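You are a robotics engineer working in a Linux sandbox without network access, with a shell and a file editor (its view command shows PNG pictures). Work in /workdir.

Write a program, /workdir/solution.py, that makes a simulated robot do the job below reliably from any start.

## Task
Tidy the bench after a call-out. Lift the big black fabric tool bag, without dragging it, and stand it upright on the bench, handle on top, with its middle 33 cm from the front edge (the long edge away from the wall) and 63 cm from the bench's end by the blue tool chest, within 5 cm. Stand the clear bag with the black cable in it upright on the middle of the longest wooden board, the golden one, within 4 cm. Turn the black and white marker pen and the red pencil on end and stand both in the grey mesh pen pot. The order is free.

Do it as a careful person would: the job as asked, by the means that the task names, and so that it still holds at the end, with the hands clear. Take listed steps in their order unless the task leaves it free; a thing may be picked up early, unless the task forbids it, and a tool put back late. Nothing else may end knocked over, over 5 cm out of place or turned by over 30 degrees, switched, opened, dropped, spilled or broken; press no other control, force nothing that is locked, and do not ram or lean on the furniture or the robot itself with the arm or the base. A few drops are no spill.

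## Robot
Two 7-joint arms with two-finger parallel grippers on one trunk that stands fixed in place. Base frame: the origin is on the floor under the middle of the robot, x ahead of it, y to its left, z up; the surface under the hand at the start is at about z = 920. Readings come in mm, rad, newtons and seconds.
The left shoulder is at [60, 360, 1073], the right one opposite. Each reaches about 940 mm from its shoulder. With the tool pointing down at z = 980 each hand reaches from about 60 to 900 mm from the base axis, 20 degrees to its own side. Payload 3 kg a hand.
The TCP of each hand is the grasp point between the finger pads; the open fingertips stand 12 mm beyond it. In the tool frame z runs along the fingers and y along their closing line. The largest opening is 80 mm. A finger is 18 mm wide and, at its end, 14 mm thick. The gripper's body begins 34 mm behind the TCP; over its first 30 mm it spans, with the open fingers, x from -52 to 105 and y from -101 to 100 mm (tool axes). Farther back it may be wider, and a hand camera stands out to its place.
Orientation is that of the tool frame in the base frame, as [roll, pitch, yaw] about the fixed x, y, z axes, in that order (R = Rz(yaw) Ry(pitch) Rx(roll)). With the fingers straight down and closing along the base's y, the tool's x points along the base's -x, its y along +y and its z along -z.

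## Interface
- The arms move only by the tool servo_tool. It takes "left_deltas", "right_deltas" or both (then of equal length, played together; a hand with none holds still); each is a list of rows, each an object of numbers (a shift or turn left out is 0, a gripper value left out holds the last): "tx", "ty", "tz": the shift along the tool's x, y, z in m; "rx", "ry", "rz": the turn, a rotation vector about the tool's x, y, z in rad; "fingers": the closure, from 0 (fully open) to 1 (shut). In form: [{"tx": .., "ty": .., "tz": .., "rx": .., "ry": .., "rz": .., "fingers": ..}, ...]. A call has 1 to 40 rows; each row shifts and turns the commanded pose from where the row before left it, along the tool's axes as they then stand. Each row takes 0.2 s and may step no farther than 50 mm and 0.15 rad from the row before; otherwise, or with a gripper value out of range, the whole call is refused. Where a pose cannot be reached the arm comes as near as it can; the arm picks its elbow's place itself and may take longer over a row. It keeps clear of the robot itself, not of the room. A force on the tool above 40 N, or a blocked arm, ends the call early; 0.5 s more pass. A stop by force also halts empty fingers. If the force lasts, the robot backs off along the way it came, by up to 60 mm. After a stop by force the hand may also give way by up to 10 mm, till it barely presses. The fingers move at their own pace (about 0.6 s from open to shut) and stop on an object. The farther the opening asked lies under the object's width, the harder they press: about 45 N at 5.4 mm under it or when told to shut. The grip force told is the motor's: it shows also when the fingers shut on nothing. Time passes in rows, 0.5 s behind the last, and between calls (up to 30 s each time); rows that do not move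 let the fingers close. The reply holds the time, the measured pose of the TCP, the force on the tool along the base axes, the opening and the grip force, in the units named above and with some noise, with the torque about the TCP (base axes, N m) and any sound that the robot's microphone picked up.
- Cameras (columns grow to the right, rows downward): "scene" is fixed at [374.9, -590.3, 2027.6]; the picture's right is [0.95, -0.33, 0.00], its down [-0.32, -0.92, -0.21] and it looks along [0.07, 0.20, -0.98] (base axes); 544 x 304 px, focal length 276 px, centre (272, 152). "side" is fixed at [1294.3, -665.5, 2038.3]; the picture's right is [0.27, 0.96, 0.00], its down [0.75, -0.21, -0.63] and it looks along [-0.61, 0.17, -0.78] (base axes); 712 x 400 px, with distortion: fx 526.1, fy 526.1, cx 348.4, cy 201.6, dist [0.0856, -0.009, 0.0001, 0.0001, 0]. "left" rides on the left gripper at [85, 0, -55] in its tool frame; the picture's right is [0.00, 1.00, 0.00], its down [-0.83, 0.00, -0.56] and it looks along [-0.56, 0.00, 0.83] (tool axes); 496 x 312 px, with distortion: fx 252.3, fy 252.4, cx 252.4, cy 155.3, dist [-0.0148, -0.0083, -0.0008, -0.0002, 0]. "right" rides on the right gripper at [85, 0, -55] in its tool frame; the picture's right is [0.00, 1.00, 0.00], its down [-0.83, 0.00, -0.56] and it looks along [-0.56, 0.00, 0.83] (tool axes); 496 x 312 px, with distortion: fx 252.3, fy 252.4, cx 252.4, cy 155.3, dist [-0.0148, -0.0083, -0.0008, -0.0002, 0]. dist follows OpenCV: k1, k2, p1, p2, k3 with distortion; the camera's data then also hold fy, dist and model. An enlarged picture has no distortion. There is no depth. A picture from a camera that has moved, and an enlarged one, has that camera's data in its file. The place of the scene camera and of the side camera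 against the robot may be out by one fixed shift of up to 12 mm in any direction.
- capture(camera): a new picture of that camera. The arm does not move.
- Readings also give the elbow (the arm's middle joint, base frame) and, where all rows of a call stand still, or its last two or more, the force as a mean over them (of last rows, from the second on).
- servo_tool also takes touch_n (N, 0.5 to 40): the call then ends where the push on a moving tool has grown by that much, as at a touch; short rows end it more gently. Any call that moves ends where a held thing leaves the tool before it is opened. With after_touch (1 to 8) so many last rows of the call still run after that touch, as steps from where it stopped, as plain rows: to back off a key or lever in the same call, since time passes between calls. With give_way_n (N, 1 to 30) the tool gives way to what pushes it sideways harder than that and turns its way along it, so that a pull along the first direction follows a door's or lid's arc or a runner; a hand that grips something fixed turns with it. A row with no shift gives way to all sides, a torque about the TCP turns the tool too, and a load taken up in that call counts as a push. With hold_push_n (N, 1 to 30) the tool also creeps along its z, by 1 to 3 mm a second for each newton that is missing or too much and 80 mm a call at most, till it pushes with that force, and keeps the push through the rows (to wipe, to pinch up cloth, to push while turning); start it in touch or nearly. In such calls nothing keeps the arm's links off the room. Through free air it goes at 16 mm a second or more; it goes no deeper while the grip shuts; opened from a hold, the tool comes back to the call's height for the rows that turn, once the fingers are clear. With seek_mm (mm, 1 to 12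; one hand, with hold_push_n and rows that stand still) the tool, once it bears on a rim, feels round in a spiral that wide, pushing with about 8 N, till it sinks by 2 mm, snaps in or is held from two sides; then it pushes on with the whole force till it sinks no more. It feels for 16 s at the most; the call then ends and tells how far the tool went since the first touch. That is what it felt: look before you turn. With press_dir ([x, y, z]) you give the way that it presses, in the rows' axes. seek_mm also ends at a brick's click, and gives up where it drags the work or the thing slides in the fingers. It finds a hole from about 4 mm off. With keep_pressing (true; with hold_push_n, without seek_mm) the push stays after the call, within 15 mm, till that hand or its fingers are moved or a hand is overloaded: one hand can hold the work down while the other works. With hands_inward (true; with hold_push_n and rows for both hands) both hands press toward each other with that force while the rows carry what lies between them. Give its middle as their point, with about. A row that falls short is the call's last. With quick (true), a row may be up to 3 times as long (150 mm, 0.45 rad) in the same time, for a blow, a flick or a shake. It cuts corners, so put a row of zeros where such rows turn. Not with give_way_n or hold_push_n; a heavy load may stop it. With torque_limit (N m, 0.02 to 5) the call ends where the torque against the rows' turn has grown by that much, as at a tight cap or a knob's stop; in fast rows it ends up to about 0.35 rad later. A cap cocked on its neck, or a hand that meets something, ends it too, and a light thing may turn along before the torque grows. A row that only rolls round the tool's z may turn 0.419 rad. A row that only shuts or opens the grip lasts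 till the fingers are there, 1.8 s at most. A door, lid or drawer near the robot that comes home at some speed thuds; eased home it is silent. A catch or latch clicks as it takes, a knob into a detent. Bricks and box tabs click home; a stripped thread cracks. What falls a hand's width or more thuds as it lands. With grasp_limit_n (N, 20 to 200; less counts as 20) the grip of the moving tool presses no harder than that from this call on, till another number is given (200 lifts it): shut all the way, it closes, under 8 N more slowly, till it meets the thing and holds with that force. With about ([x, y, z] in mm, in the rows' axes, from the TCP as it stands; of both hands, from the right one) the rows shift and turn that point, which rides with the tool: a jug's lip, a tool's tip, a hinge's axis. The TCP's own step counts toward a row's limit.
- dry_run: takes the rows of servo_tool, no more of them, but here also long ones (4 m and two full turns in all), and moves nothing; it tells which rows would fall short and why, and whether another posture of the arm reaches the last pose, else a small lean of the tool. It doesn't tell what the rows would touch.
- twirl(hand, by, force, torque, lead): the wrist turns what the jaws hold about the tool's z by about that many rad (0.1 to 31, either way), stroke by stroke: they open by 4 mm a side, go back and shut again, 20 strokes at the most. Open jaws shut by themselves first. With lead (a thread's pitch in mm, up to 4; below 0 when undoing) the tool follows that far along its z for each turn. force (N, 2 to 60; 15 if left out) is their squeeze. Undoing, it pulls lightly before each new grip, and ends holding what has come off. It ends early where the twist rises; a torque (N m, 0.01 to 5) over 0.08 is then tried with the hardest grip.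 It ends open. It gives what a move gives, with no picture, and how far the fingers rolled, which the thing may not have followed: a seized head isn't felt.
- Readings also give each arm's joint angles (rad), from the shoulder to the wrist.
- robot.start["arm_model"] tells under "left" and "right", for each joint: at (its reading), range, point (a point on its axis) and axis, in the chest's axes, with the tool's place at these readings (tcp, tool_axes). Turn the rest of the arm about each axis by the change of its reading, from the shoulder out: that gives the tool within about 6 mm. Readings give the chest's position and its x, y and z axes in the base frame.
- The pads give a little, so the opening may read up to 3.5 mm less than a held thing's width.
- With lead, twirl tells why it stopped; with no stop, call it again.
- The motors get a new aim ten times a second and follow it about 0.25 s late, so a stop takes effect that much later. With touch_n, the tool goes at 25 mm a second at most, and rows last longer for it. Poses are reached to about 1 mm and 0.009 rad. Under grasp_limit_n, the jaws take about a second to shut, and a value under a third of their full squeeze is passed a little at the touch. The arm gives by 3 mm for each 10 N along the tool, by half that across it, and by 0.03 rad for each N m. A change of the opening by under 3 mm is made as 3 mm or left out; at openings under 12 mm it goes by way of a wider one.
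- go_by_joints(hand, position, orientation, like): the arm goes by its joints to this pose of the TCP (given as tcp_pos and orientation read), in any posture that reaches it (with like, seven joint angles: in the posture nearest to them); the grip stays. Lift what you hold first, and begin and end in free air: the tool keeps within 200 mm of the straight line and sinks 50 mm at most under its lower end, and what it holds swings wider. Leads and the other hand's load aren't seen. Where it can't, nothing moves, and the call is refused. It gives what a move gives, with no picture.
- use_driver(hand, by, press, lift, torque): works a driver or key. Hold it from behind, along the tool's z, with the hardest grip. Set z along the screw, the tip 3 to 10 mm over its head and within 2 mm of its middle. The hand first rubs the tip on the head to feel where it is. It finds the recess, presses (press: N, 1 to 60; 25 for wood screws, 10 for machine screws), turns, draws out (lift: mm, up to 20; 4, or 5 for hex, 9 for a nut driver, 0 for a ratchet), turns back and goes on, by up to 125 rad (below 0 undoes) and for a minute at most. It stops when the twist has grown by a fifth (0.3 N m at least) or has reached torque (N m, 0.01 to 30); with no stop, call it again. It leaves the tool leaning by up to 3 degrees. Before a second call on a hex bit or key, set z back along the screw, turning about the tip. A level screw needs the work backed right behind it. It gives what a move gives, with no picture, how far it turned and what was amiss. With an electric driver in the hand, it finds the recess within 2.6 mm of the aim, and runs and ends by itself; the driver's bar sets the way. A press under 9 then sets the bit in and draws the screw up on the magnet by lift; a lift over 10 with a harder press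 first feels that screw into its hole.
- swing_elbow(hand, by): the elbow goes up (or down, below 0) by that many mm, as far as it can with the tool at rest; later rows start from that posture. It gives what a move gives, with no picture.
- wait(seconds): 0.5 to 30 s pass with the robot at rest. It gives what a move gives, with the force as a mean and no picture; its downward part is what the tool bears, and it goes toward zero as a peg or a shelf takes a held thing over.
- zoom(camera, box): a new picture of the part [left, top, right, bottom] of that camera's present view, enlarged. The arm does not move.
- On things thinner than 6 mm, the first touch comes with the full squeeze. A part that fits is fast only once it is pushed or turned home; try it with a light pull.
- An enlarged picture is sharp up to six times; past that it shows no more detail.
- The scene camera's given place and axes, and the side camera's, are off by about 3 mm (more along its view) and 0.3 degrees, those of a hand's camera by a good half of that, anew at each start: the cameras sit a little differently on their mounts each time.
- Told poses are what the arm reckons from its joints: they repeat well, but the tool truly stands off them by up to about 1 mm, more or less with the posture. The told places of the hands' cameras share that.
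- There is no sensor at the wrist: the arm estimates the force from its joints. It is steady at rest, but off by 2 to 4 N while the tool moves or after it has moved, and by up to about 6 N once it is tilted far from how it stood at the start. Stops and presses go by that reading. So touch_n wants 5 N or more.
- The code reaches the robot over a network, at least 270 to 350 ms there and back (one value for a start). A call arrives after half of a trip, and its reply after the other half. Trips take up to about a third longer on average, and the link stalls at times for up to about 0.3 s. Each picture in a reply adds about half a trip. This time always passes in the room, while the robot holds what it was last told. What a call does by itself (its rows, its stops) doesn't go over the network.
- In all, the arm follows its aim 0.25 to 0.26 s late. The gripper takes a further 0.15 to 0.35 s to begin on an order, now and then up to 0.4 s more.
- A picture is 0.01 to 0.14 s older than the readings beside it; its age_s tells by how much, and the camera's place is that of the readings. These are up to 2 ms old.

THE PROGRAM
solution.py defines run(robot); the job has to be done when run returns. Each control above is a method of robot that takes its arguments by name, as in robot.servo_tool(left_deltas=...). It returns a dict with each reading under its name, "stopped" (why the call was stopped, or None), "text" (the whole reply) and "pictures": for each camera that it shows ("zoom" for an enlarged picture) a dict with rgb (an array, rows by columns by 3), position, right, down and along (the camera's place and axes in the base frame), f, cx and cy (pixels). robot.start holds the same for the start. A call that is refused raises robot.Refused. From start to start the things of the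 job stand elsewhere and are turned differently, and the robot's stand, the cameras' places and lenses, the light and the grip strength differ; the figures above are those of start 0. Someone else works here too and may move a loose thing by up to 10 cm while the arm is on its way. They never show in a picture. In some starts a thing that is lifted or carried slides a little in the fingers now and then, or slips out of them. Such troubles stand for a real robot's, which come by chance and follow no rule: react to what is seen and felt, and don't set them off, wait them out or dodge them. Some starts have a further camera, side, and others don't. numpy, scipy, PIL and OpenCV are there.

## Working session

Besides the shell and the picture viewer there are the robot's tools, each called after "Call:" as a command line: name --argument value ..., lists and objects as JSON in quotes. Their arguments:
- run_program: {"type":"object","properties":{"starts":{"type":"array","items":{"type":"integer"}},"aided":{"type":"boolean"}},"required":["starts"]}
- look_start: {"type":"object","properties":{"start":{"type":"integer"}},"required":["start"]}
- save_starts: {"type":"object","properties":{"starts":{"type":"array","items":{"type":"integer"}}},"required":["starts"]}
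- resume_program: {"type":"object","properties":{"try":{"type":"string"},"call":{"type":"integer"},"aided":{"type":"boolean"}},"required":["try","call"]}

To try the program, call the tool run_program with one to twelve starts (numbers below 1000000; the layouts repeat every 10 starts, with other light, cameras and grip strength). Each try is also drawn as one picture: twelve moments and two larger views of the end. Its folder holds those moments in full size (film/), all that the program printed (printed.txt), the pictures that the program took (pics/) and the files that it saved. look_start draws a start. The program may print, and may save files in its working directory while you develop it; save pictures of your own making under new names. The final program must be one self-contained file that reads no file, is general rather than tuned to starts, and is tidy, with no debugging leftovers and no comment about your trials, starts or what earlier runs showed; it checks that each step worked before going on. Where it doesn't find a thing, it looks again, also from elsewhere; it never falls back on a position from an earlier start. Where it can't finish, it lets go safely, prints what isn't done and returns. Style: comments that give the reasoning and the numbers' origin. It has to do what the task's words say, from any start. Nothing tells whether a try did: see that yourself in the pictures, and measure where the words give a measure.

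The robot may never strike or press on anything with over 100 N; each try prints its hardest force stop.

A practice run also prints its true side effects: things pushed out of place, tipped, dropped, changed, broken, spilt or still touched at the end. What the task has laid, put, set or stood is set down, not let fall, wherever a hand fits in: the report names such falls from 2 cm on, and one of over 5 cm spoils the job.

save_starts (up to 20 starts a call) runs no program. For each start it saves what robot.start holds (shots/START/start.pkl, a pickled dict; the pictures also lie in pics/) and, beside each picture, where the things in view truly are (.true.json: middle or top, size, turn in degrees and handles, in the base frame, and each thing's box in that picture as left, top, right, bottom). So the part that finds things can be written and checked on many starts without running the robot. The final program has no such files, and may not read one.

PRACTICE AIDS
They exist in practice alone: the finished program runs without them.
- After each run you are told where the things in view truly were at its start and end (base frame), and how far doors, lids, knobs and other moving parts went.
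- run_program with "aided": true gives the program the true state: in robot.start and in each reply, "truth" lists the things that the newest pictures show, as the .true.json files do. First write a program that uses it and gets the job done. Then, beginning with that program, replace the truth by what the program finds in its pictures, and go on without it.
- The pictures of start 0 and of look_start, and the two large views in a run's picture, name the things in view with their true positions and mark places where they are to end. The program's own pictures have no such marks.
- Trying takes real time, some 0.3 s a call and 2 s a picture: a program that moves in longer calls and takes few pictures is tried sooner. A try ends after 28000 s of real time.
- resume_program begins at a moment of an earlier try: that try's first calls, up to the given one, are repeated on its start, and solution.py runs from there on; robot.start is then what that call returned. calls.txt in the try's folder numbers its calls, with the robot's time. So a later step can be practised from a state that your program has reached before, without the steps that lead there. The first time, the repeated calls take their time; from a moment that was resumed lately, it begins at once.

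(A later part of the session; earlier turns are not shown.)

```bash
cd /workdir; sed -n 620,1240p solution.py
```

```text
        view = copy(self)
        view.hidden = self.hidden.copy()
        for points in point_sets:
            pixels, depth = self.project(points)
            if np.any(depth > 20):
                cv2.fillConvexPoly(view.hidden, cv2.convexHull(pixels[depth > 20].round().astype(np.int32)), np.nan)
        return view


def outline(pixels, count):
    """Evenly spaced points on the convex hulls of sets of pixels (sets, pixels, 2), and the outward normals."""
    sets = np.arange(len(pixels))[:, None]
    ways = heading(np.linspace(0, 2 * np.pi, 41))[:, :2].astype(np.float32)
    corners = pixels[sets, np.argmax(ways @ np.swapaxes(pixels, 1, 2), 2)]
    sides = np.diff(corners, axis=1)
    lengths = np.linalg.norm(sides, axis=2) + 1e-4
    ends = np.cumsum(lengths, 1)
    runs = ends[:, -1:] * ((np.arange(count, dtype=np.float32) + 0.5) / count)
    side = (runs[:, :, None] > ends[:, None, :-1]).sum(2)
    tangents = sides[sets, side] / lengths[sets, side, None]
    points = corners[sets, side + 1] - tangents * (ends[sets, side] - runs)[..., None]
    return points, tangents[..., ::-1] * np.float32([1, -1])


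@dataclass
class Part:
    """A convex piece of a thing, which stands out from what is round it by a step in a colour map."""
    corners: np.ndarray
    colour: str
    step: float             # a step of this size counts as clear
    depth: float = 12.0     # it may be probed this far in from its outline
    evenness: float = 0.0   # how much it counts against a fit that only one side of the outline shows


def agreement(parts, frames, views, band, count=48):
    """How much of the parts' outlines the views show, -1 to 1, for a thing at each of these frames.

    The colours are compared up to band mm to each side of an outline: a wide band finds a thing
    from afar, a narrow one places it exactly. What no view sees counts neither for nor against.
    """
    total, seen = np.zeros((2, len(frames)))
    for part in parts:
        corners = carried(frames, part.corners)
        for view in views:
            pixels, depths = view.project(corners)
            inside = (np.abs(pixels - view.centre) < view.centre).all(2).any(1) & (depths.min(1) > 20)
            if not inside.any():
                continue
            points, normals = outline(pixels[inside], count)
            scale = (view.focus[0] / depths[inside].mean(1))[:, None, None]     # pixels to the mm
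            inward, outward = (normals * np.maximum(reach * scale, 1.5) for reach in (min(band, part.depth), band))
            steps = sum(view.read(part.colour, points - share * inward)
                        - view.read(part.colour, points + share * outward) for share in (0.35, 1.0)) / 2
            known, shown = np.isfinite(steps), np.nan_to_num(np.tanh(steps / part.step))
            # The edge of some bigger thing fits one side only; so what is not shown all round is taken off.
            uneven = known * (shown - shown.sum(1, keepdims=True) / np.maximum(known.sum(1, keepdims=True), 1))
            one_sided = np.linalg.norm((uneven[..., None] * normals).sum(1), axis=1)
            weight = np.minimum(scale[:, 0, 0], 1.0) / (count * len(parts))
            total[inside] += weight * (shown.sum(1) - part.evenness * one_sided)
            seen[inside] += weight * known.sum(1)
    return total / (seen + 0.2)


def rod(start, end, radius):
    """The corners of a piece of a pen that lies along x."""
    around = np.linspace(0, 2 * np.pi, 8, endpoint=False)
    return np.array([(x, radius * np.cos(a), radius + radius * np.sin(a)) for x in (start, end) for a in around])


def disc(radius, height):
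    return radius * heading(np.linspace(0, 2 * np.pi, 24, endpoint=False)) + height * UP


@dataclass
class Look:
    """What a thing looks like."""
    parts: list
    size: tuple         # half its length and half its width
    period: float       # it looks the same again after this turn; 0 if it is round
    enough: float       # the least agreement in close views that counts as seeing it
    close: tuple        # how it is best looked at: from how many sides, at what tilt (degrees), from how far

    @property
    def corners(self):
        return np.vstack([part.corners for part in self.parts])

    @property
    def slender(self):
        return self.size[0] > 2 * self.size[1]


# The corners of the three crumpled shapes were fitted to their outlines in pictures from all sides.
BAG_CORNERS = np.array([
    (-131, -127, 20), (-142, 126, 51), (139, -117, 51), (139, 128, 54), (-107, -100, 134), (-28, 120, 128),
    (110, 99, 131), (116, -73, 148), (-87, 16, 196), (-64, -50, 191), (27, -60, 194), (-43, 62, 240), (42, 61, 240)])
FILM_CORNERS = np.array([
    (47, 22, -4), (-47, -8, 20), (-37, -22, 25), (-36, 32, 2), (15, -30, 14), (31, -39, 57), (-20, -39, 85),
    (-44, 35, 124), (35, 41, 148), (-36, -32, 155), (24, -36, 166), (48, -5, 160), (-51, 19, 200), (-42, -3, 195),
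    (-3, 38, 181), (47, 19, 199)])
COIL_CORNERS = np.array([
    (-20, 18, 26), (-27, 12, 44), (-24, -20, 40), (17, -19, 47), (23, 19, 30), (-31, -11, 130), (-24, -21, 139),
    (-21, 19, 139), (23, -20, 139), (24, 21, 142), (28, 7, 131), (-19, 0, 163), (-2, 17, 167), (4, -17, 165),
    (17, 9, 163)])
BOARD_CORNERS = np.array(list(product((-1, 1), (-1, 1), (0, 1)))) * (*BOARD_HALF, BOARD_HEIGHT)
# Each least agreement is about two thirds of what the thing's own outline gives, and well above that of clutter.
LOOKS = {
    "bag": Look([Part(BAG_CORNERS, "grey", 0.6, 30)], (110, 100), 2 * np.pi, 0.24, (3, 45, 430)),
    "pouch": Look([Part(COIL_CORNERS, "grey", 0.4), Part(FILM_CORNERS, "veil", 0.4)],
                  (40, 30), 2 * np.pi, 0.31, (3, 38, 330)),
    "pot": Look([Part(np.vstack([disc(40, 2), disc(41.5, 97)]), "veil", 0.25, 12, 0.5)],
                (40, 40), 0.0, 0.35, (2, 25, 350)),
    "board": Look([Part(BOARD_CORNERS, "gold", 0.1, 30)], BOARD_HALF, np.pi, 0.4, (2, 25, 480)),
    "marker": Look([Part(rod(-68, 68, 8.3), "veil", 0.5, 8, 0.7), Part(rod(-60, 20, 8.3), "white", 0.3, 8, 0.7),
                    Part(rod(20, 68, 8.3), "black", 0.6, 8, 0.7)], (68, 8), 2 * np.pi, 0.32, (1, 20, 390)),
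    "pencil": Look([Part(rod(-68, 68, 3.8), "red", 0.5, 3.5, 1.0)], (68, 4), np.pi, 0.38, (1, 20, 390)),
}


def climb(score, start, scales, step, finest):
    """The peak of score(rows, step) near start, on ever finer grids of step times scales; and its height."""
    around = np.array(list(product(*[(0, -scale, scale) if scale else (0,) for scale in scales])))
    best = np.array(start, float)
    while True:
        for _ in range(6):
            scores = score(best + step * around, step)
            best += step * around[np.argmax(scores)]
            if np.argmax(scores) == 0:
                break
        if step <= finest:
            return best, float(scores.max())
        step /= 2


def fitted(parts, views, frames_of, start, scales, step, finest=0.7):
    """The row of numbers near start whose frame fits the views best, and its agreement."""
    def score(rows, step):
        return agreement(parts, frames_of(rows), views, max(1.6 * step, 4.0), 48 if step > 2 else 96)

    return climb(score, start, scales, step, finest)


def refined(look, place, views, step, finest=0.7, pitching=False):
    """The place near this one that fits the views best."""
    turn = bool(look.period) / max(look.size[0], 40)
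    (x, y, yaw, pitch), score = fitted(look.parts, views, lambda rows: frames_at(rows, place.foot[2]),
                                       place.row, (1, 1, turn, pitching / 100), step, finest)
    return Place(np.array([x, y, place.foot[2]]), yaw, pitch, score)


def grid(half, grain):
    """Level points, grain apart, out to half[0] along x and half[1] along y."""
    x, y = np.meshgrid(*(np.arange(-int(size / grain), int(size / grain) + 1) * grain for size in half))
    return np.stack([x, y, np.zeros_like(x)], -1)


def standing_out(view, part, spots, window):
    """How far the part's colour at a grid of spots is above its mean over a window of them, -1 to 1."""
    values = view.read(part.colour, view.project(spots)[0])
    known = np.isfinite(values).astype(np.float32)
    mean = cv2.blur(np.nan_to_num(values), (window, window)) / (cv2.blur(known, (window, window)) + 1e-6)
    return np.tanh((values - mean) / (2 * part.step))


def flat_fits(look, views, spots, yaws, grain):
    """How well a flat thing fits at each yaw and spot: the views are laid together at its height and filtered."""
    offsets = grid([np.hypot(*look.size) + 4 * grain] * 2, grain)
    fits = np.full((len(yaws), *spots.shape[:2]), np.inf, np.float32)
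    for part in look.parts:
        middle, half = (part.corners.max(0) + part.corners.min(0)) / 2, np.ptp(part.corners, axis=0) / 2
        window = int(6 * half[1] / grain) + 5       # three times its width
        layers = np.array([standing_out(view, part, spots + middle[2] * UP, window) for view in views])
        mosaic = (np.nansum(layers, 0) / (np.isfinite(layers).sum(0) + 0.5)).astype(np.float32)
        for fit, yaw in zip(fits, yaws):
            outside = (np.abs(offsets @ upright(np.zeros(3), yaw)[:3, :3] - middle) - half)[..., :2].max(-1)
            patch, border = outside <= 0, (outside > grain) & (outside < 4 * grain)
            kernel = (patch / patch.sum() - border / border.sum()).astype(np.float32)
            np.minimum(fit, cv2.filter2D(mosaic, -1, kernel), out=fit)
    return fits


def guesses(look, views, area):
    """The ten likeliest places on a grid over the area, which is a block."""
    length, width = look.size
    grain = max(width / 6, 3.0) if look.slender else width / 3
    spots = carried(upright(area.middle, area.yaw), grid(np.add(area.half, length * look.slender), grain))
    if look.slender:
        yaws = np.arange(0, look.period, max(width / length / 2, 0.08))
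        fits = flat_fits(look, views, spots, yaws, grain)
    else:
        yaws = np.radians([0, 60, 120] if look.period else [0])
        feet = spots.reshape(-1, 3)
        frames = [shifted(np.tile(upright(np.zeros(3), area.yaw + yaw), (len(feet), 1, 1)), feet) for yaw in yaws]
        fits = np.reshape([agreement(look.parts, each, views, 1.3 * grain, 24) for each in frames],
                          (len(yaws), *spots.shape[:2]))
    strength, found = np.where(area.distance(spots) <= 0, fits.max(0), 0), []
    while len(found) < 10 and strength.max() > 0.02:
        peak = np.unravel_index(np.argmax(strength), strength.shape)
        found.append(Place(spots[peak], area.yaw + yaws[np.argmax(fits[:, peak[0], peak[1]])]))
        strength[np.linalg.norm(spots - spots[peak], axis=-1) < max(length, 45)] = 0
    return found


def best_turn(look, place, views):
    """The best fit near this place, whichever way the thing may be turned."""
    step = float(np.clip(look.size[1] / 4, 4, 16))
    turns = np.arange(0, look.period or 0.1, np.pi if look.slender else np.pi / 6)
    rough = [refined(look, Place(place.foot, place.yaw + turn), views, step, step / 2) for turn in turns]
    return by_score(refined(look, each, views, step / 2) for each in by_score(rough)[:4])[0]


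def by_score(places):
    return sorted(places, key=lambda place: -place.score)


def search(look, views, area):
    """The three best fits in the area, best first."""
    # The fixed cameras may be 15 mm out: good for guessing, but not for placing.
    close = [view for view in views if view.on_hand]
    step, distinct = float(np.clip(look.size[1] / 3, 6, 24)), []
    for place in by_score(refined(look, guess, close, step, step / 2) for guess in guesses(look, views, area)):
        if area.distance(place.foot) < 20 and all(gap(place.foot, better.foot) > 25 for better in distinct):
            distinct.append(place)
    return by_score(best_turn(look, place, close) for place in distinct[:3])


def upright_or_leaning(place, views):
    """The pouch's upright place; or, if that fits clearly better, one where it leans, half on some edge."""
    look = LOOKS["pouch"]
    # With one end of its base on a board it leans by about 0.25 rad; at 0.5 rad it would have toppled.
    rough = [refined(look, replace(place, yaw=yaw, pitch=pitch), views, 12, 6)
             for yaw, pitch in product(np.radians(np.arange(0, 360, 30)), (0.25, -0.25))]
    best = by_score(refined(look, each, views, 5, pitching=True) for each in by_score(rough)[:4])[0]
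    return best if 0.1 < abs(best.pitch) < 0.5 and best.score > place.score + 0.04 else place


def pen_in_pot(name, pot, views):
    """The foot and the top of the pen as it stands in the pot, if it does; and the agreement."""
    length, radius = PENS[name]
    room = POT_RADIUS - radius
    parts = [part for part in LOOKS[name].parts if part.colour != "veil"]      # the mesh is as grey as a pen

    def ends(rows):
        """Rows give where the pen's axis meets the pot's floor and where it passes the rim."""
        low, high = (np.column_stack([offset * room / np.maximum(np.linalg.norm(offset, axis=1, keepdims=True), room),
                                      np.full(len(rows), height)]) + pot.foot
                     for offset, height in ((rows[:, :2], POT_FLOOR), (rows[:, 2:], POT_HEIGHT)))
        return low, low + length * unit(high - low)

    def fit(way_up):
        def frames_of(rows):
            low, top = ends(rows)
            x = way_up * unit(top - low)
            y = unit(np.cross(x, [1, 0, 0]))
            frames = np.tile(np.eye(4), (len(rows), 1, 1))
            frames[:, :3] = np.stack([x, y, np.cross(x, y), (low + top) / 2 - radius * np.cross(x, y)], -1)
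            return frames

        spots = [spot[:2] for spot in grid((room, room), room / 4).reshape(-1, 3) if np.linalg.norm(spot) < 1.1 * room]
        rows = np.array([np.concatenate(pair) for pair in product(spots[::2], spots)])
        likely = rows[np.argsort(-agreement(parts, frames_of(rows), views, 8.0, 32))[:4]]
        return [fitted(parts, views, frames_of, row, (1, 1, 1, 1), 4, 1) for row in likely]

    row, score = max(fit(1) + fit(-1), key=lambda found: found[1])
    return tuple(end[0] for end in ends(row[None])), score


def edge_agreement(views, starts, runs, outward, band):
    """How much of an edge of the bench the views show, for lines from starts (number, 3) along runs.

    Only a camera above the bench sees the top's own edge; from outside, the frame below it shows.
    """
    points = starts[:, None] + np.linspace(0, 1, 50)[:, None] * runs[:, None]
    total, seen = np.zeros((2, len(points)))
    for view in views:
        steps = sum(side * view.read("grey", view.project(points + side * share * band * outward[:, None])[0])
                    for side, share in product((1, -1), (0.35, 1.0))) / 2
        weight = (((view.position - starts) * outward).sum(1) < 20) * view.focus[0] / view.project(points)[1].T
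        total += np.nansum(weight * np.tanh(steps / 0.5).T, 0)
        seen += (weight * np.isfinite(steps).T).sum(0)
    return total / (seen + 5)
< truncated lines 281-361 >
...]
        if name == "pouch":
            reach = POUCH_HEIGHT / 2 * abs(np.sin(place.pitch))
            return [Block(foot, yaw, (POUCH_HALF[0] + reach, POUCH_HALF[1]), z + POUCH_HEIGHT)]
        if name == "board":
            return [Block(foot, yaw, BOARD_HALF, z + BOARD_HEIGHT)]
        if name == "pot":
            blocks = [Block(foot, 0.0, (0, 0), z + POT_HEIGHT, POT_RADIUS)]
            for low, top in self.potted.values():
                blocks += [Block(point, 0.0, (0, 0), point[2] + 3, 10) for point in np.linspace(low, top, 8)[5:]]
            return blocks
        length, radius = PENS[name]
        return [Block(foot, yaw, (length / 2, radius), z + 2 * radius)]


def box_points(half, heights):
    """Points at most 30 mm apart all over a footprint, at each of these heights."""
    xs, ys = (np.linspace(-size, size, int(size / 15) + 2) for size in half)
    return np.array(list(product(xs, ys, heights)))


def swept(frames):
    """Frames close together on the straight lines through these."""
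    return np.array([frames[0]] + [frame for a, b in zip(frames, frames[1:]) for frame in between(a, b, 20, 0.15)])


def swept_room(frames, points, blocks):
    """The least room that points of a carried thing have while its frame goes through these frames."""
    return float(clearance(carried(swept(frames), points), 0.0, blocks).min())


def best_merit(plans):
    return max((plan.merit for plan in plans), default=-np.inf)


def best_of_hands(body, options, blocks, opening):
    return sorted((plan for hand in HANDS for plan in body.plans(hand, options(hand), blocks, opening)),
                  key=lambda plan: -plan.merit)


BAG_CLEARANCE = 24.0        # the lowest edge is carried this high: over the boards, and no higher
BAG_OPENING = 44.0          # room for the handle, with the inner finger clear of the zip
BAG_ADVANCE = 54.0          # as it is set down, it rolls this far towards its handle's side


def bag_path(place, goal, grasp, detour):
    """The key frames of the tool and of the bag, from its place to the goal, given the grasp in the bag's frame.

    Pulled straight up, the bag would swing under its handle and so be dragged. The hand therefore
    rises inward and tips with it, such that the bag's middle goes straight up.
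    """
    tipping = [turned(np.eye(4), [1, 0, 0], angle, BAG_MIDDLE) for angle in np.linspace(0, BAG_HANG, 4)]
    tipping = [shifted(tip, -carried(tip, [BAG_PIVOT])[0, 2] * UP) for tip in tipping]
    hanging = shifted(tipping[-1], BAG_CLEARANCE * UP)
    landing = Place(goal.foot - BAG_ADVANCE * goal.frame[:3, 1], goal.yaw)
    midway = upright((place.foot + landing.foot) / 2 + detour, (place.yaw + goal.yaw) / 2)
    bag = ([place.frame @ tip for tip in tipping] + [frame @ hanging for frame in (place.frame, midway, landing.frame)]
           + [landing.frame @ tipping[-1], goal.frame])
    tool = [frame @ grasp for frame in bag]
    hover = shifted(tool[0], -80 * tool[0][:3, 2])
    away = shifted(tool[-1], -70 * tool[-1][:3, 2])
    return [hover] + tool + [away], bag


def bag_plans(body, layout):
    place, bench = layout.places["bag"], layout.bench
    tall = [block for block in layout.blocks(without=["bag"]) if block.top > BENCH_Z + BAG_CLEARANCE]
    flat = [block for name in ("board", *PENS) if name in layout.places
            for block in layout.blocks_of(name, layout.places[name])]
    outline = np.vstack([box_points(BAG_HALF, [0]), box_points((125, 105), [130])])
    begins_with = min(swept_room([place.frame], outline, tall), 25)
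    square = place.yaw + wrap(bearing(bench.inward) - place.yaw, np.pi / 2)
    carries = []
    # At the goal a pale board lies 30 mm behind the bag, and a brush touches its corner. So it is stood
    # square to the bench, 16 mm forward and 16 mm away from the end: half of what the task allows.
    for quarters, swerve in product((0, 1, -1, 2, -2), (0, 70)):
        goal = Place(bench.point(BAG_FROM_FRONT - 16, BAG_FROM_END + 16), square + quarters * np.pi / 2)
        detour = -swerve * bench.inward
        room = swept_room(bag_path(place, goal, np.eye(4), detour)[1], outline, tall)
        footing = float(clearance(carried(goal.frame, box_points(BAG_HALF, [0])), 0.0, flat))
        # The outline is a box round a crumpled shape, so as a last resort it may overlap other things a little.
        tight = room < min(begins_with - 3, 8) or footing < 0
        if min(room, footing) > -20:
            cost = 0.15 * abs(quarters) + swerve / 700 + max(begins_with - room, 0) / 40 + 0.7 * tight
            carries.append((cost, goal, detour))
    options = []
    # The fingers come down square to the handle's flats; the hand may lean along the bar for more reach.
    for lean, side, (cost, goal, detour) in product((0, 15, -15, 30, -30), (1, -1), carries):
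        grasp = turned(pose(HANDLE, -UP, np.array([side, 0.0, 0.0])), [0, 1, 0], np.radians(lean), HANDLE)
        options.append((cost + abs(lean) / 200, bag_path(place, goal, grasp, detour)[0], goal))
    return best_of_hands(body, lambda hand: options, layout.blocks(without=["bag"], floor=150), BAG_OPENING)


POUCH_CLEARANCE = 10.0      # it is tall and narrow and would not stay upright after much of a fall
POUCH_PINCH = 33.0          # this far under its top it is 72 mm thick, which leaves each open finger 4 mm
POUCH_SQUEEZE = 4.5         # this much under its thickness gives the full grip, and follows a slide of 8 mm
POUCH_BERTH = 70.0          # what is this near to its middle counts as under it
CLUTTER_FROM_FRONT = 468.0  # from here inward small things lie about, as low as the boards


def pouch_footing(layout, feet):
    """For points on the pouch's way: the height that it has to clear, and whether it could be stood there."""
    bench = layout.bench
    low = [block for block in layout.blocks(without=["pouch"], floor=0) if block.top <= BENCH_Z + BOARD_HEIGHT]
    clutter = bench.point(CLUTTER_FROM_FRONT + 500, 0)
    low.append(Block(clutter, bearing(bench.inward), (500, 3000), BENCH_Z + BOARD_HEIGHT))
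    height = np.max([np.where(block.distance(level(feet)) < POUCH_BERTH, block.top, 0) for block in low], 0)
    on_board = layout.blocks_of("board", layout.places["board"])[0].distance(level(feet)) < -30
    return height, on_board | (height == BENCH_Z)


def pouch_legs(layout, frames, grasp):
    """The tool's way through these frames with the pouch as low as can be, in legs that end where it could be stood."""
    way = frames[:1] + [frame for a, b in zip(frames, frames[1:]) for frame in between(a, b, 8, 0.05)]
    feet = (np.array(way) @ np.linalg.inv(grasp))[:, :3, 3]
    legs = [[]]
    for frame, foot, height, firm in zip(way, feet, *pouch_footing(layout, feet)):
        legs[-1].append(shifted(frame, (height + POUCH_CLEARANCE - foot[2]) * UP))
        if firm and len(legs[-1]) >= 3:
            legs.append([])
    return [np.array(leg) for leg in legs if leg]


def pouch_path(place, goal, grasp, via):
    """The key frames of the tool and of the pouch, from its place to the goal, given the grasp in its frame."""
    share = gap(place.foot, via) / (gap(place.foot, via) + gap(via, goal.foot) + 1e-6)
    midway = upright(via, place.yaw + np.clip(share, 0.3, 0.7) * (goal.yaw - place.yaw))
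    pouch = [place.frame] + [shifted(frame, (goal.foot[2] + POUCH_CLEARANCE - frame[2, 3]) * UP)
                             for frame in (upright(place.foot, place.yaw), midway, goal.frame)] + [goal.frame]
    tool = [frame @ grasp for frame in pouch]
    # The last look is taken from above, along the pouch's width.
    out = heading(place.yaw) * np.sign(grasp[0, 0])
    hover = pose(place.foot + (POUCH_HEIGHT + 85) * UP + 45 * out, -UP - 0.2 * out, out)
    near = shifted(tool[0], -(POUCH_PINCH + 12) / abs(grasp[2, 2]) * tool[0][:3, 2])
    away = shifted(tool[-1], -90 * tool[-1][:3, 2])
    return [hover, near] + tool + [away], pouch


def pouch_grasp(lean, side):
    """A grasp across the pouch's thickness; with lean > 0 the hand leans over to its camera's side.

    On a wedge only the pads' lowest points bear, and the pouch can swing about them: so they
    are put right above its middle. They go as deep as they can: should it slip, its top stays between them.
    """
    # The palm is 46 mm behind those points, and reaches 11 mm farther to the side.
    pinch = (POUCH_HEIGHT - min(POUCH_PINCH, 46 * np.cos(lean) - 11 * abs(np.sin(lean)) - 3)) * UP
    x = np.array([side, 0.0, 0.0])
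    grasp = pose(pinch + PAD_REACH * UP - np.sign(lean) * PAD_HALF_WIDTH * x, -UP, x)
    return turned(grasp, [0, side, 0], lean, pinch)


def pouch_vias(layout):
    """Costs and turning points of ways to the board, cheapest first: short, and with firm footing for most of it."""
    start, end = layout.places["pouch"].foot, layout.places["board"].foot
    vias = (start + end) / 2 + grid((200, 200), 40).reshape(-1, 3)
    costs = np.zeros(len(vias))
    for point in (start, end):
        firm = pouch_footing(layout, np.linspace(point, vias, 25))[1]
        costs += np.linalg.norm(level(vias - point), axis=1) * (1 + 2 * (1 - firm.mean(0))) / 1500
    return [(costs[at] - costs.min(), vias[at]) for at in np.argsort(costs) if layout.bench.depth(vias[at]) > 70]


def pouch_carries(layout, middle):
    """Cost, turn and turning point of ways that take the pouch to the board's middle, clear of the tall things."""
    place, vias, carries = layout.places["pouch"], pouch_vias(layout), []
    board = layout.blocks_of("board", layout.places["board"])[0]
    tall = [block for block in layout.blocks(without=["pouch"]) if block.top > BENCH_Z + BOARD_HEIGHT]
    outline = box_points(POUCH_HALF, [0, 120])
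    needed = min(swept_room([place.frame], outline, tall) - 3, 20)
    for turn in np.radians(np.arange(-160, 161, 20)):
        for cost, via in vias:
            frames = pouch_path(place, Place(middle, place.yaw + turn), pouch_grasp(0.0, 1), via)[1]
            if swept_room(frames, outline, tall) > needed:
                # It best passes over the board's edge face first, since the fingers keep it from tipping
                # only that way. What counts is how far one end of its base is out while the other is in.
                ends = board.distance(level(carried(swept(frames), [(-40, 0, 0), (40, 0, 0)])))
                overhang = np.where(ends.min(1) < 0, ends.max(1), 0).max()
                carries.append((cost + abs(turn) / 30 + 0.3 * (overhang / 70) ** 2 - 0.15, turn, via))
                break
    return carries


def pouch_plans(body, layout):
    place, board = layout.places["pouch"], layout.places["board"]
    middle = board.foot + BOARD_HEIGHT * UP
    carries = pouch_carries(layout, middle)

    def options(hand):
        found = []
        # For more reach the hand may lean, and stop a little short of the board's middle.
        homeward = unit(level(body.arms[hand].shoulder - board.foot))
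        for (cost, turn, via), short, lean, side in product(carries, (0, 15), (0, 15, 25, 35, 42, -15, -25), (1, -1)):
            goal, grasp = Place(middle + short * homeward, place.yaw + turn), pouch_grasp(np.radians(lean), side)
            found.append((cost + short / 100 + (lean / 70) ** 2 + 0.05 * (lean < 0),
                          pouch_path(place, goal, grasp, via)[0], grasp))
        return found

    return best_of_hands(body, options, layout.blocks(without=["pouch"], floor=120), FULL_OPENING)


PEN_OPENING = {"marker": 44.0, "pencil": 34.0}
PEN_WIDTH = {"marker": (13.0, 22.0), "pencil": (3.5, 10.0)}     # what the opening may read on it
PEN_OVERHANG = {"marker": 21.0, "pencil": 28.0}     # beyond the pads; the fingers then stay above the pot's rim
PEN_LIFT = 150.0                                    # from this high the camera sees as far as a pen may be moved
PEN_LEAN = np.radians(10)                           # a pen is stood leaning away from the hand
# Cost, slant (degrees) and side of the grasps; any more slant would put the hand's body on the bench.
PEN_GRASPS = [(0.0, 35, 1), (0.15, 22, 1), (0.2, 45, 1), (0.3, 20, -1), (0.35, 10, 1), (0.35, 8, -1), (0.45, -5, -1)]


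def pen_grasp(name, slant, side, farther):
    """A grasp near the pen's -x end, in the frame of the lying pen, with the pads' corners 1 mm off the bench.

    The hand leans over that end by slant, so that it comes to the pot from above once the pen is on end.
    Its camera is over the pen (side 1) or beyond the end (side -1).
    """
    height = PAD_REACH * np.cos(slant) + PAD_HALF_WIDTH * abs(np.sin(slant)) + 1.0
    return pose(np.array([PEN_OVERHANG[name] + farther - PENS[name][0] / 2, 0.0, height]),
                np.array([np.sin(slant), 0, -np.cos(slant)]), np.array([side, 0.0, 0.0]))


def pen_pick_path(place, end, grasp):
    """The tool's key frames for picking up a lying pen; with end 1 the grasp counts from its other end."""
    tool = upright(place.foot, place.yaw + end * np.pi) @ grasp
    return [shifted(tool, PEN_LIFT * UP), tool, shifted(tool, PEN_LIFT * UP)]


def pen_stand_path(name, pot, grasp, yaw, spot, side):
    """The tool's key frames for standing the held pen in the pot with its foot at spot, leaning towards yaw."""
    length, radius = PENS[name]
    ahead = heading(yaw)
    pen = pose(pot.foot + POT_FLOOR * UP + spot, -ahead * np.cos(PEN_LEAN) + UP * np.sin(PEN_LEAN), -UP)
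    tool = pen @ shifted(grasp, [-length / 2, 0, -radius])
    above = shifted(tool, (POT_HEIGHT + 50) * UP)
    # The pot is looked at from one side, for the held pen hides the middle of the picture.
    back = -np.sign(grasp[0, 0]) * ahead
    look = pose(pot.foot + (POT_HEIGHT + length + 55) * UP + 45 * back + side * np.cross(UP, ahead), -UP, back)
    away = shifted(tool, -60 * tool[:3, 2])
    return [look, above, tool, away, shifted(away, 110 * UP)]


def pen_spot(name, layout, yaw):
    """Where in the pot the pen's foot goes, and the room that the pen has on its way down there."""
    ahead, radius = heading(yaw), PENS[name][1]
    lean = (POT_HEIGHT - POT_FLOOR) * np.tan(PEN_LEAN)
    spots = np.array([(x, y, 0.0) for x, y in product(np.arange(-24, 25, 3.0), repeat=2)])
    # It comes straight down, so it takes up a strip from its foot to where it will pass the rim.
    strips = spots[:, None] + np.linspace(0, lean, 4)[:, None] * ahead
    room = (POT_RADIUS - 3 - radius - np.linalg.norm(strips, axis=-1)).min(1)
    for other, (low, top) in layout.potted.items():
        shadow = level(np.linspace(low, top, 20) - layout.places["pot"].foot)
        apart = np.linalg.norm(strips[:, :, None] - shadow, axis=-1).min((1, 2))
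        room = np.minimum(room, apart - radius - PENS[other][1] + 4)
    return spots[np.argmax(room)], room.max()


def pen_stand_plans(body, layout, name, hand, grasp):
    pot, balls = layout.blocks_of("pot", layout.places["pot"]), hand_balls(PEN_OPENING[name])
    options = []
    for yaw in np.radians(np.arange(0, 360, 15)):
        spot, room = pen_spot(name, layout, yaw)
        for side in (75, -75):
```

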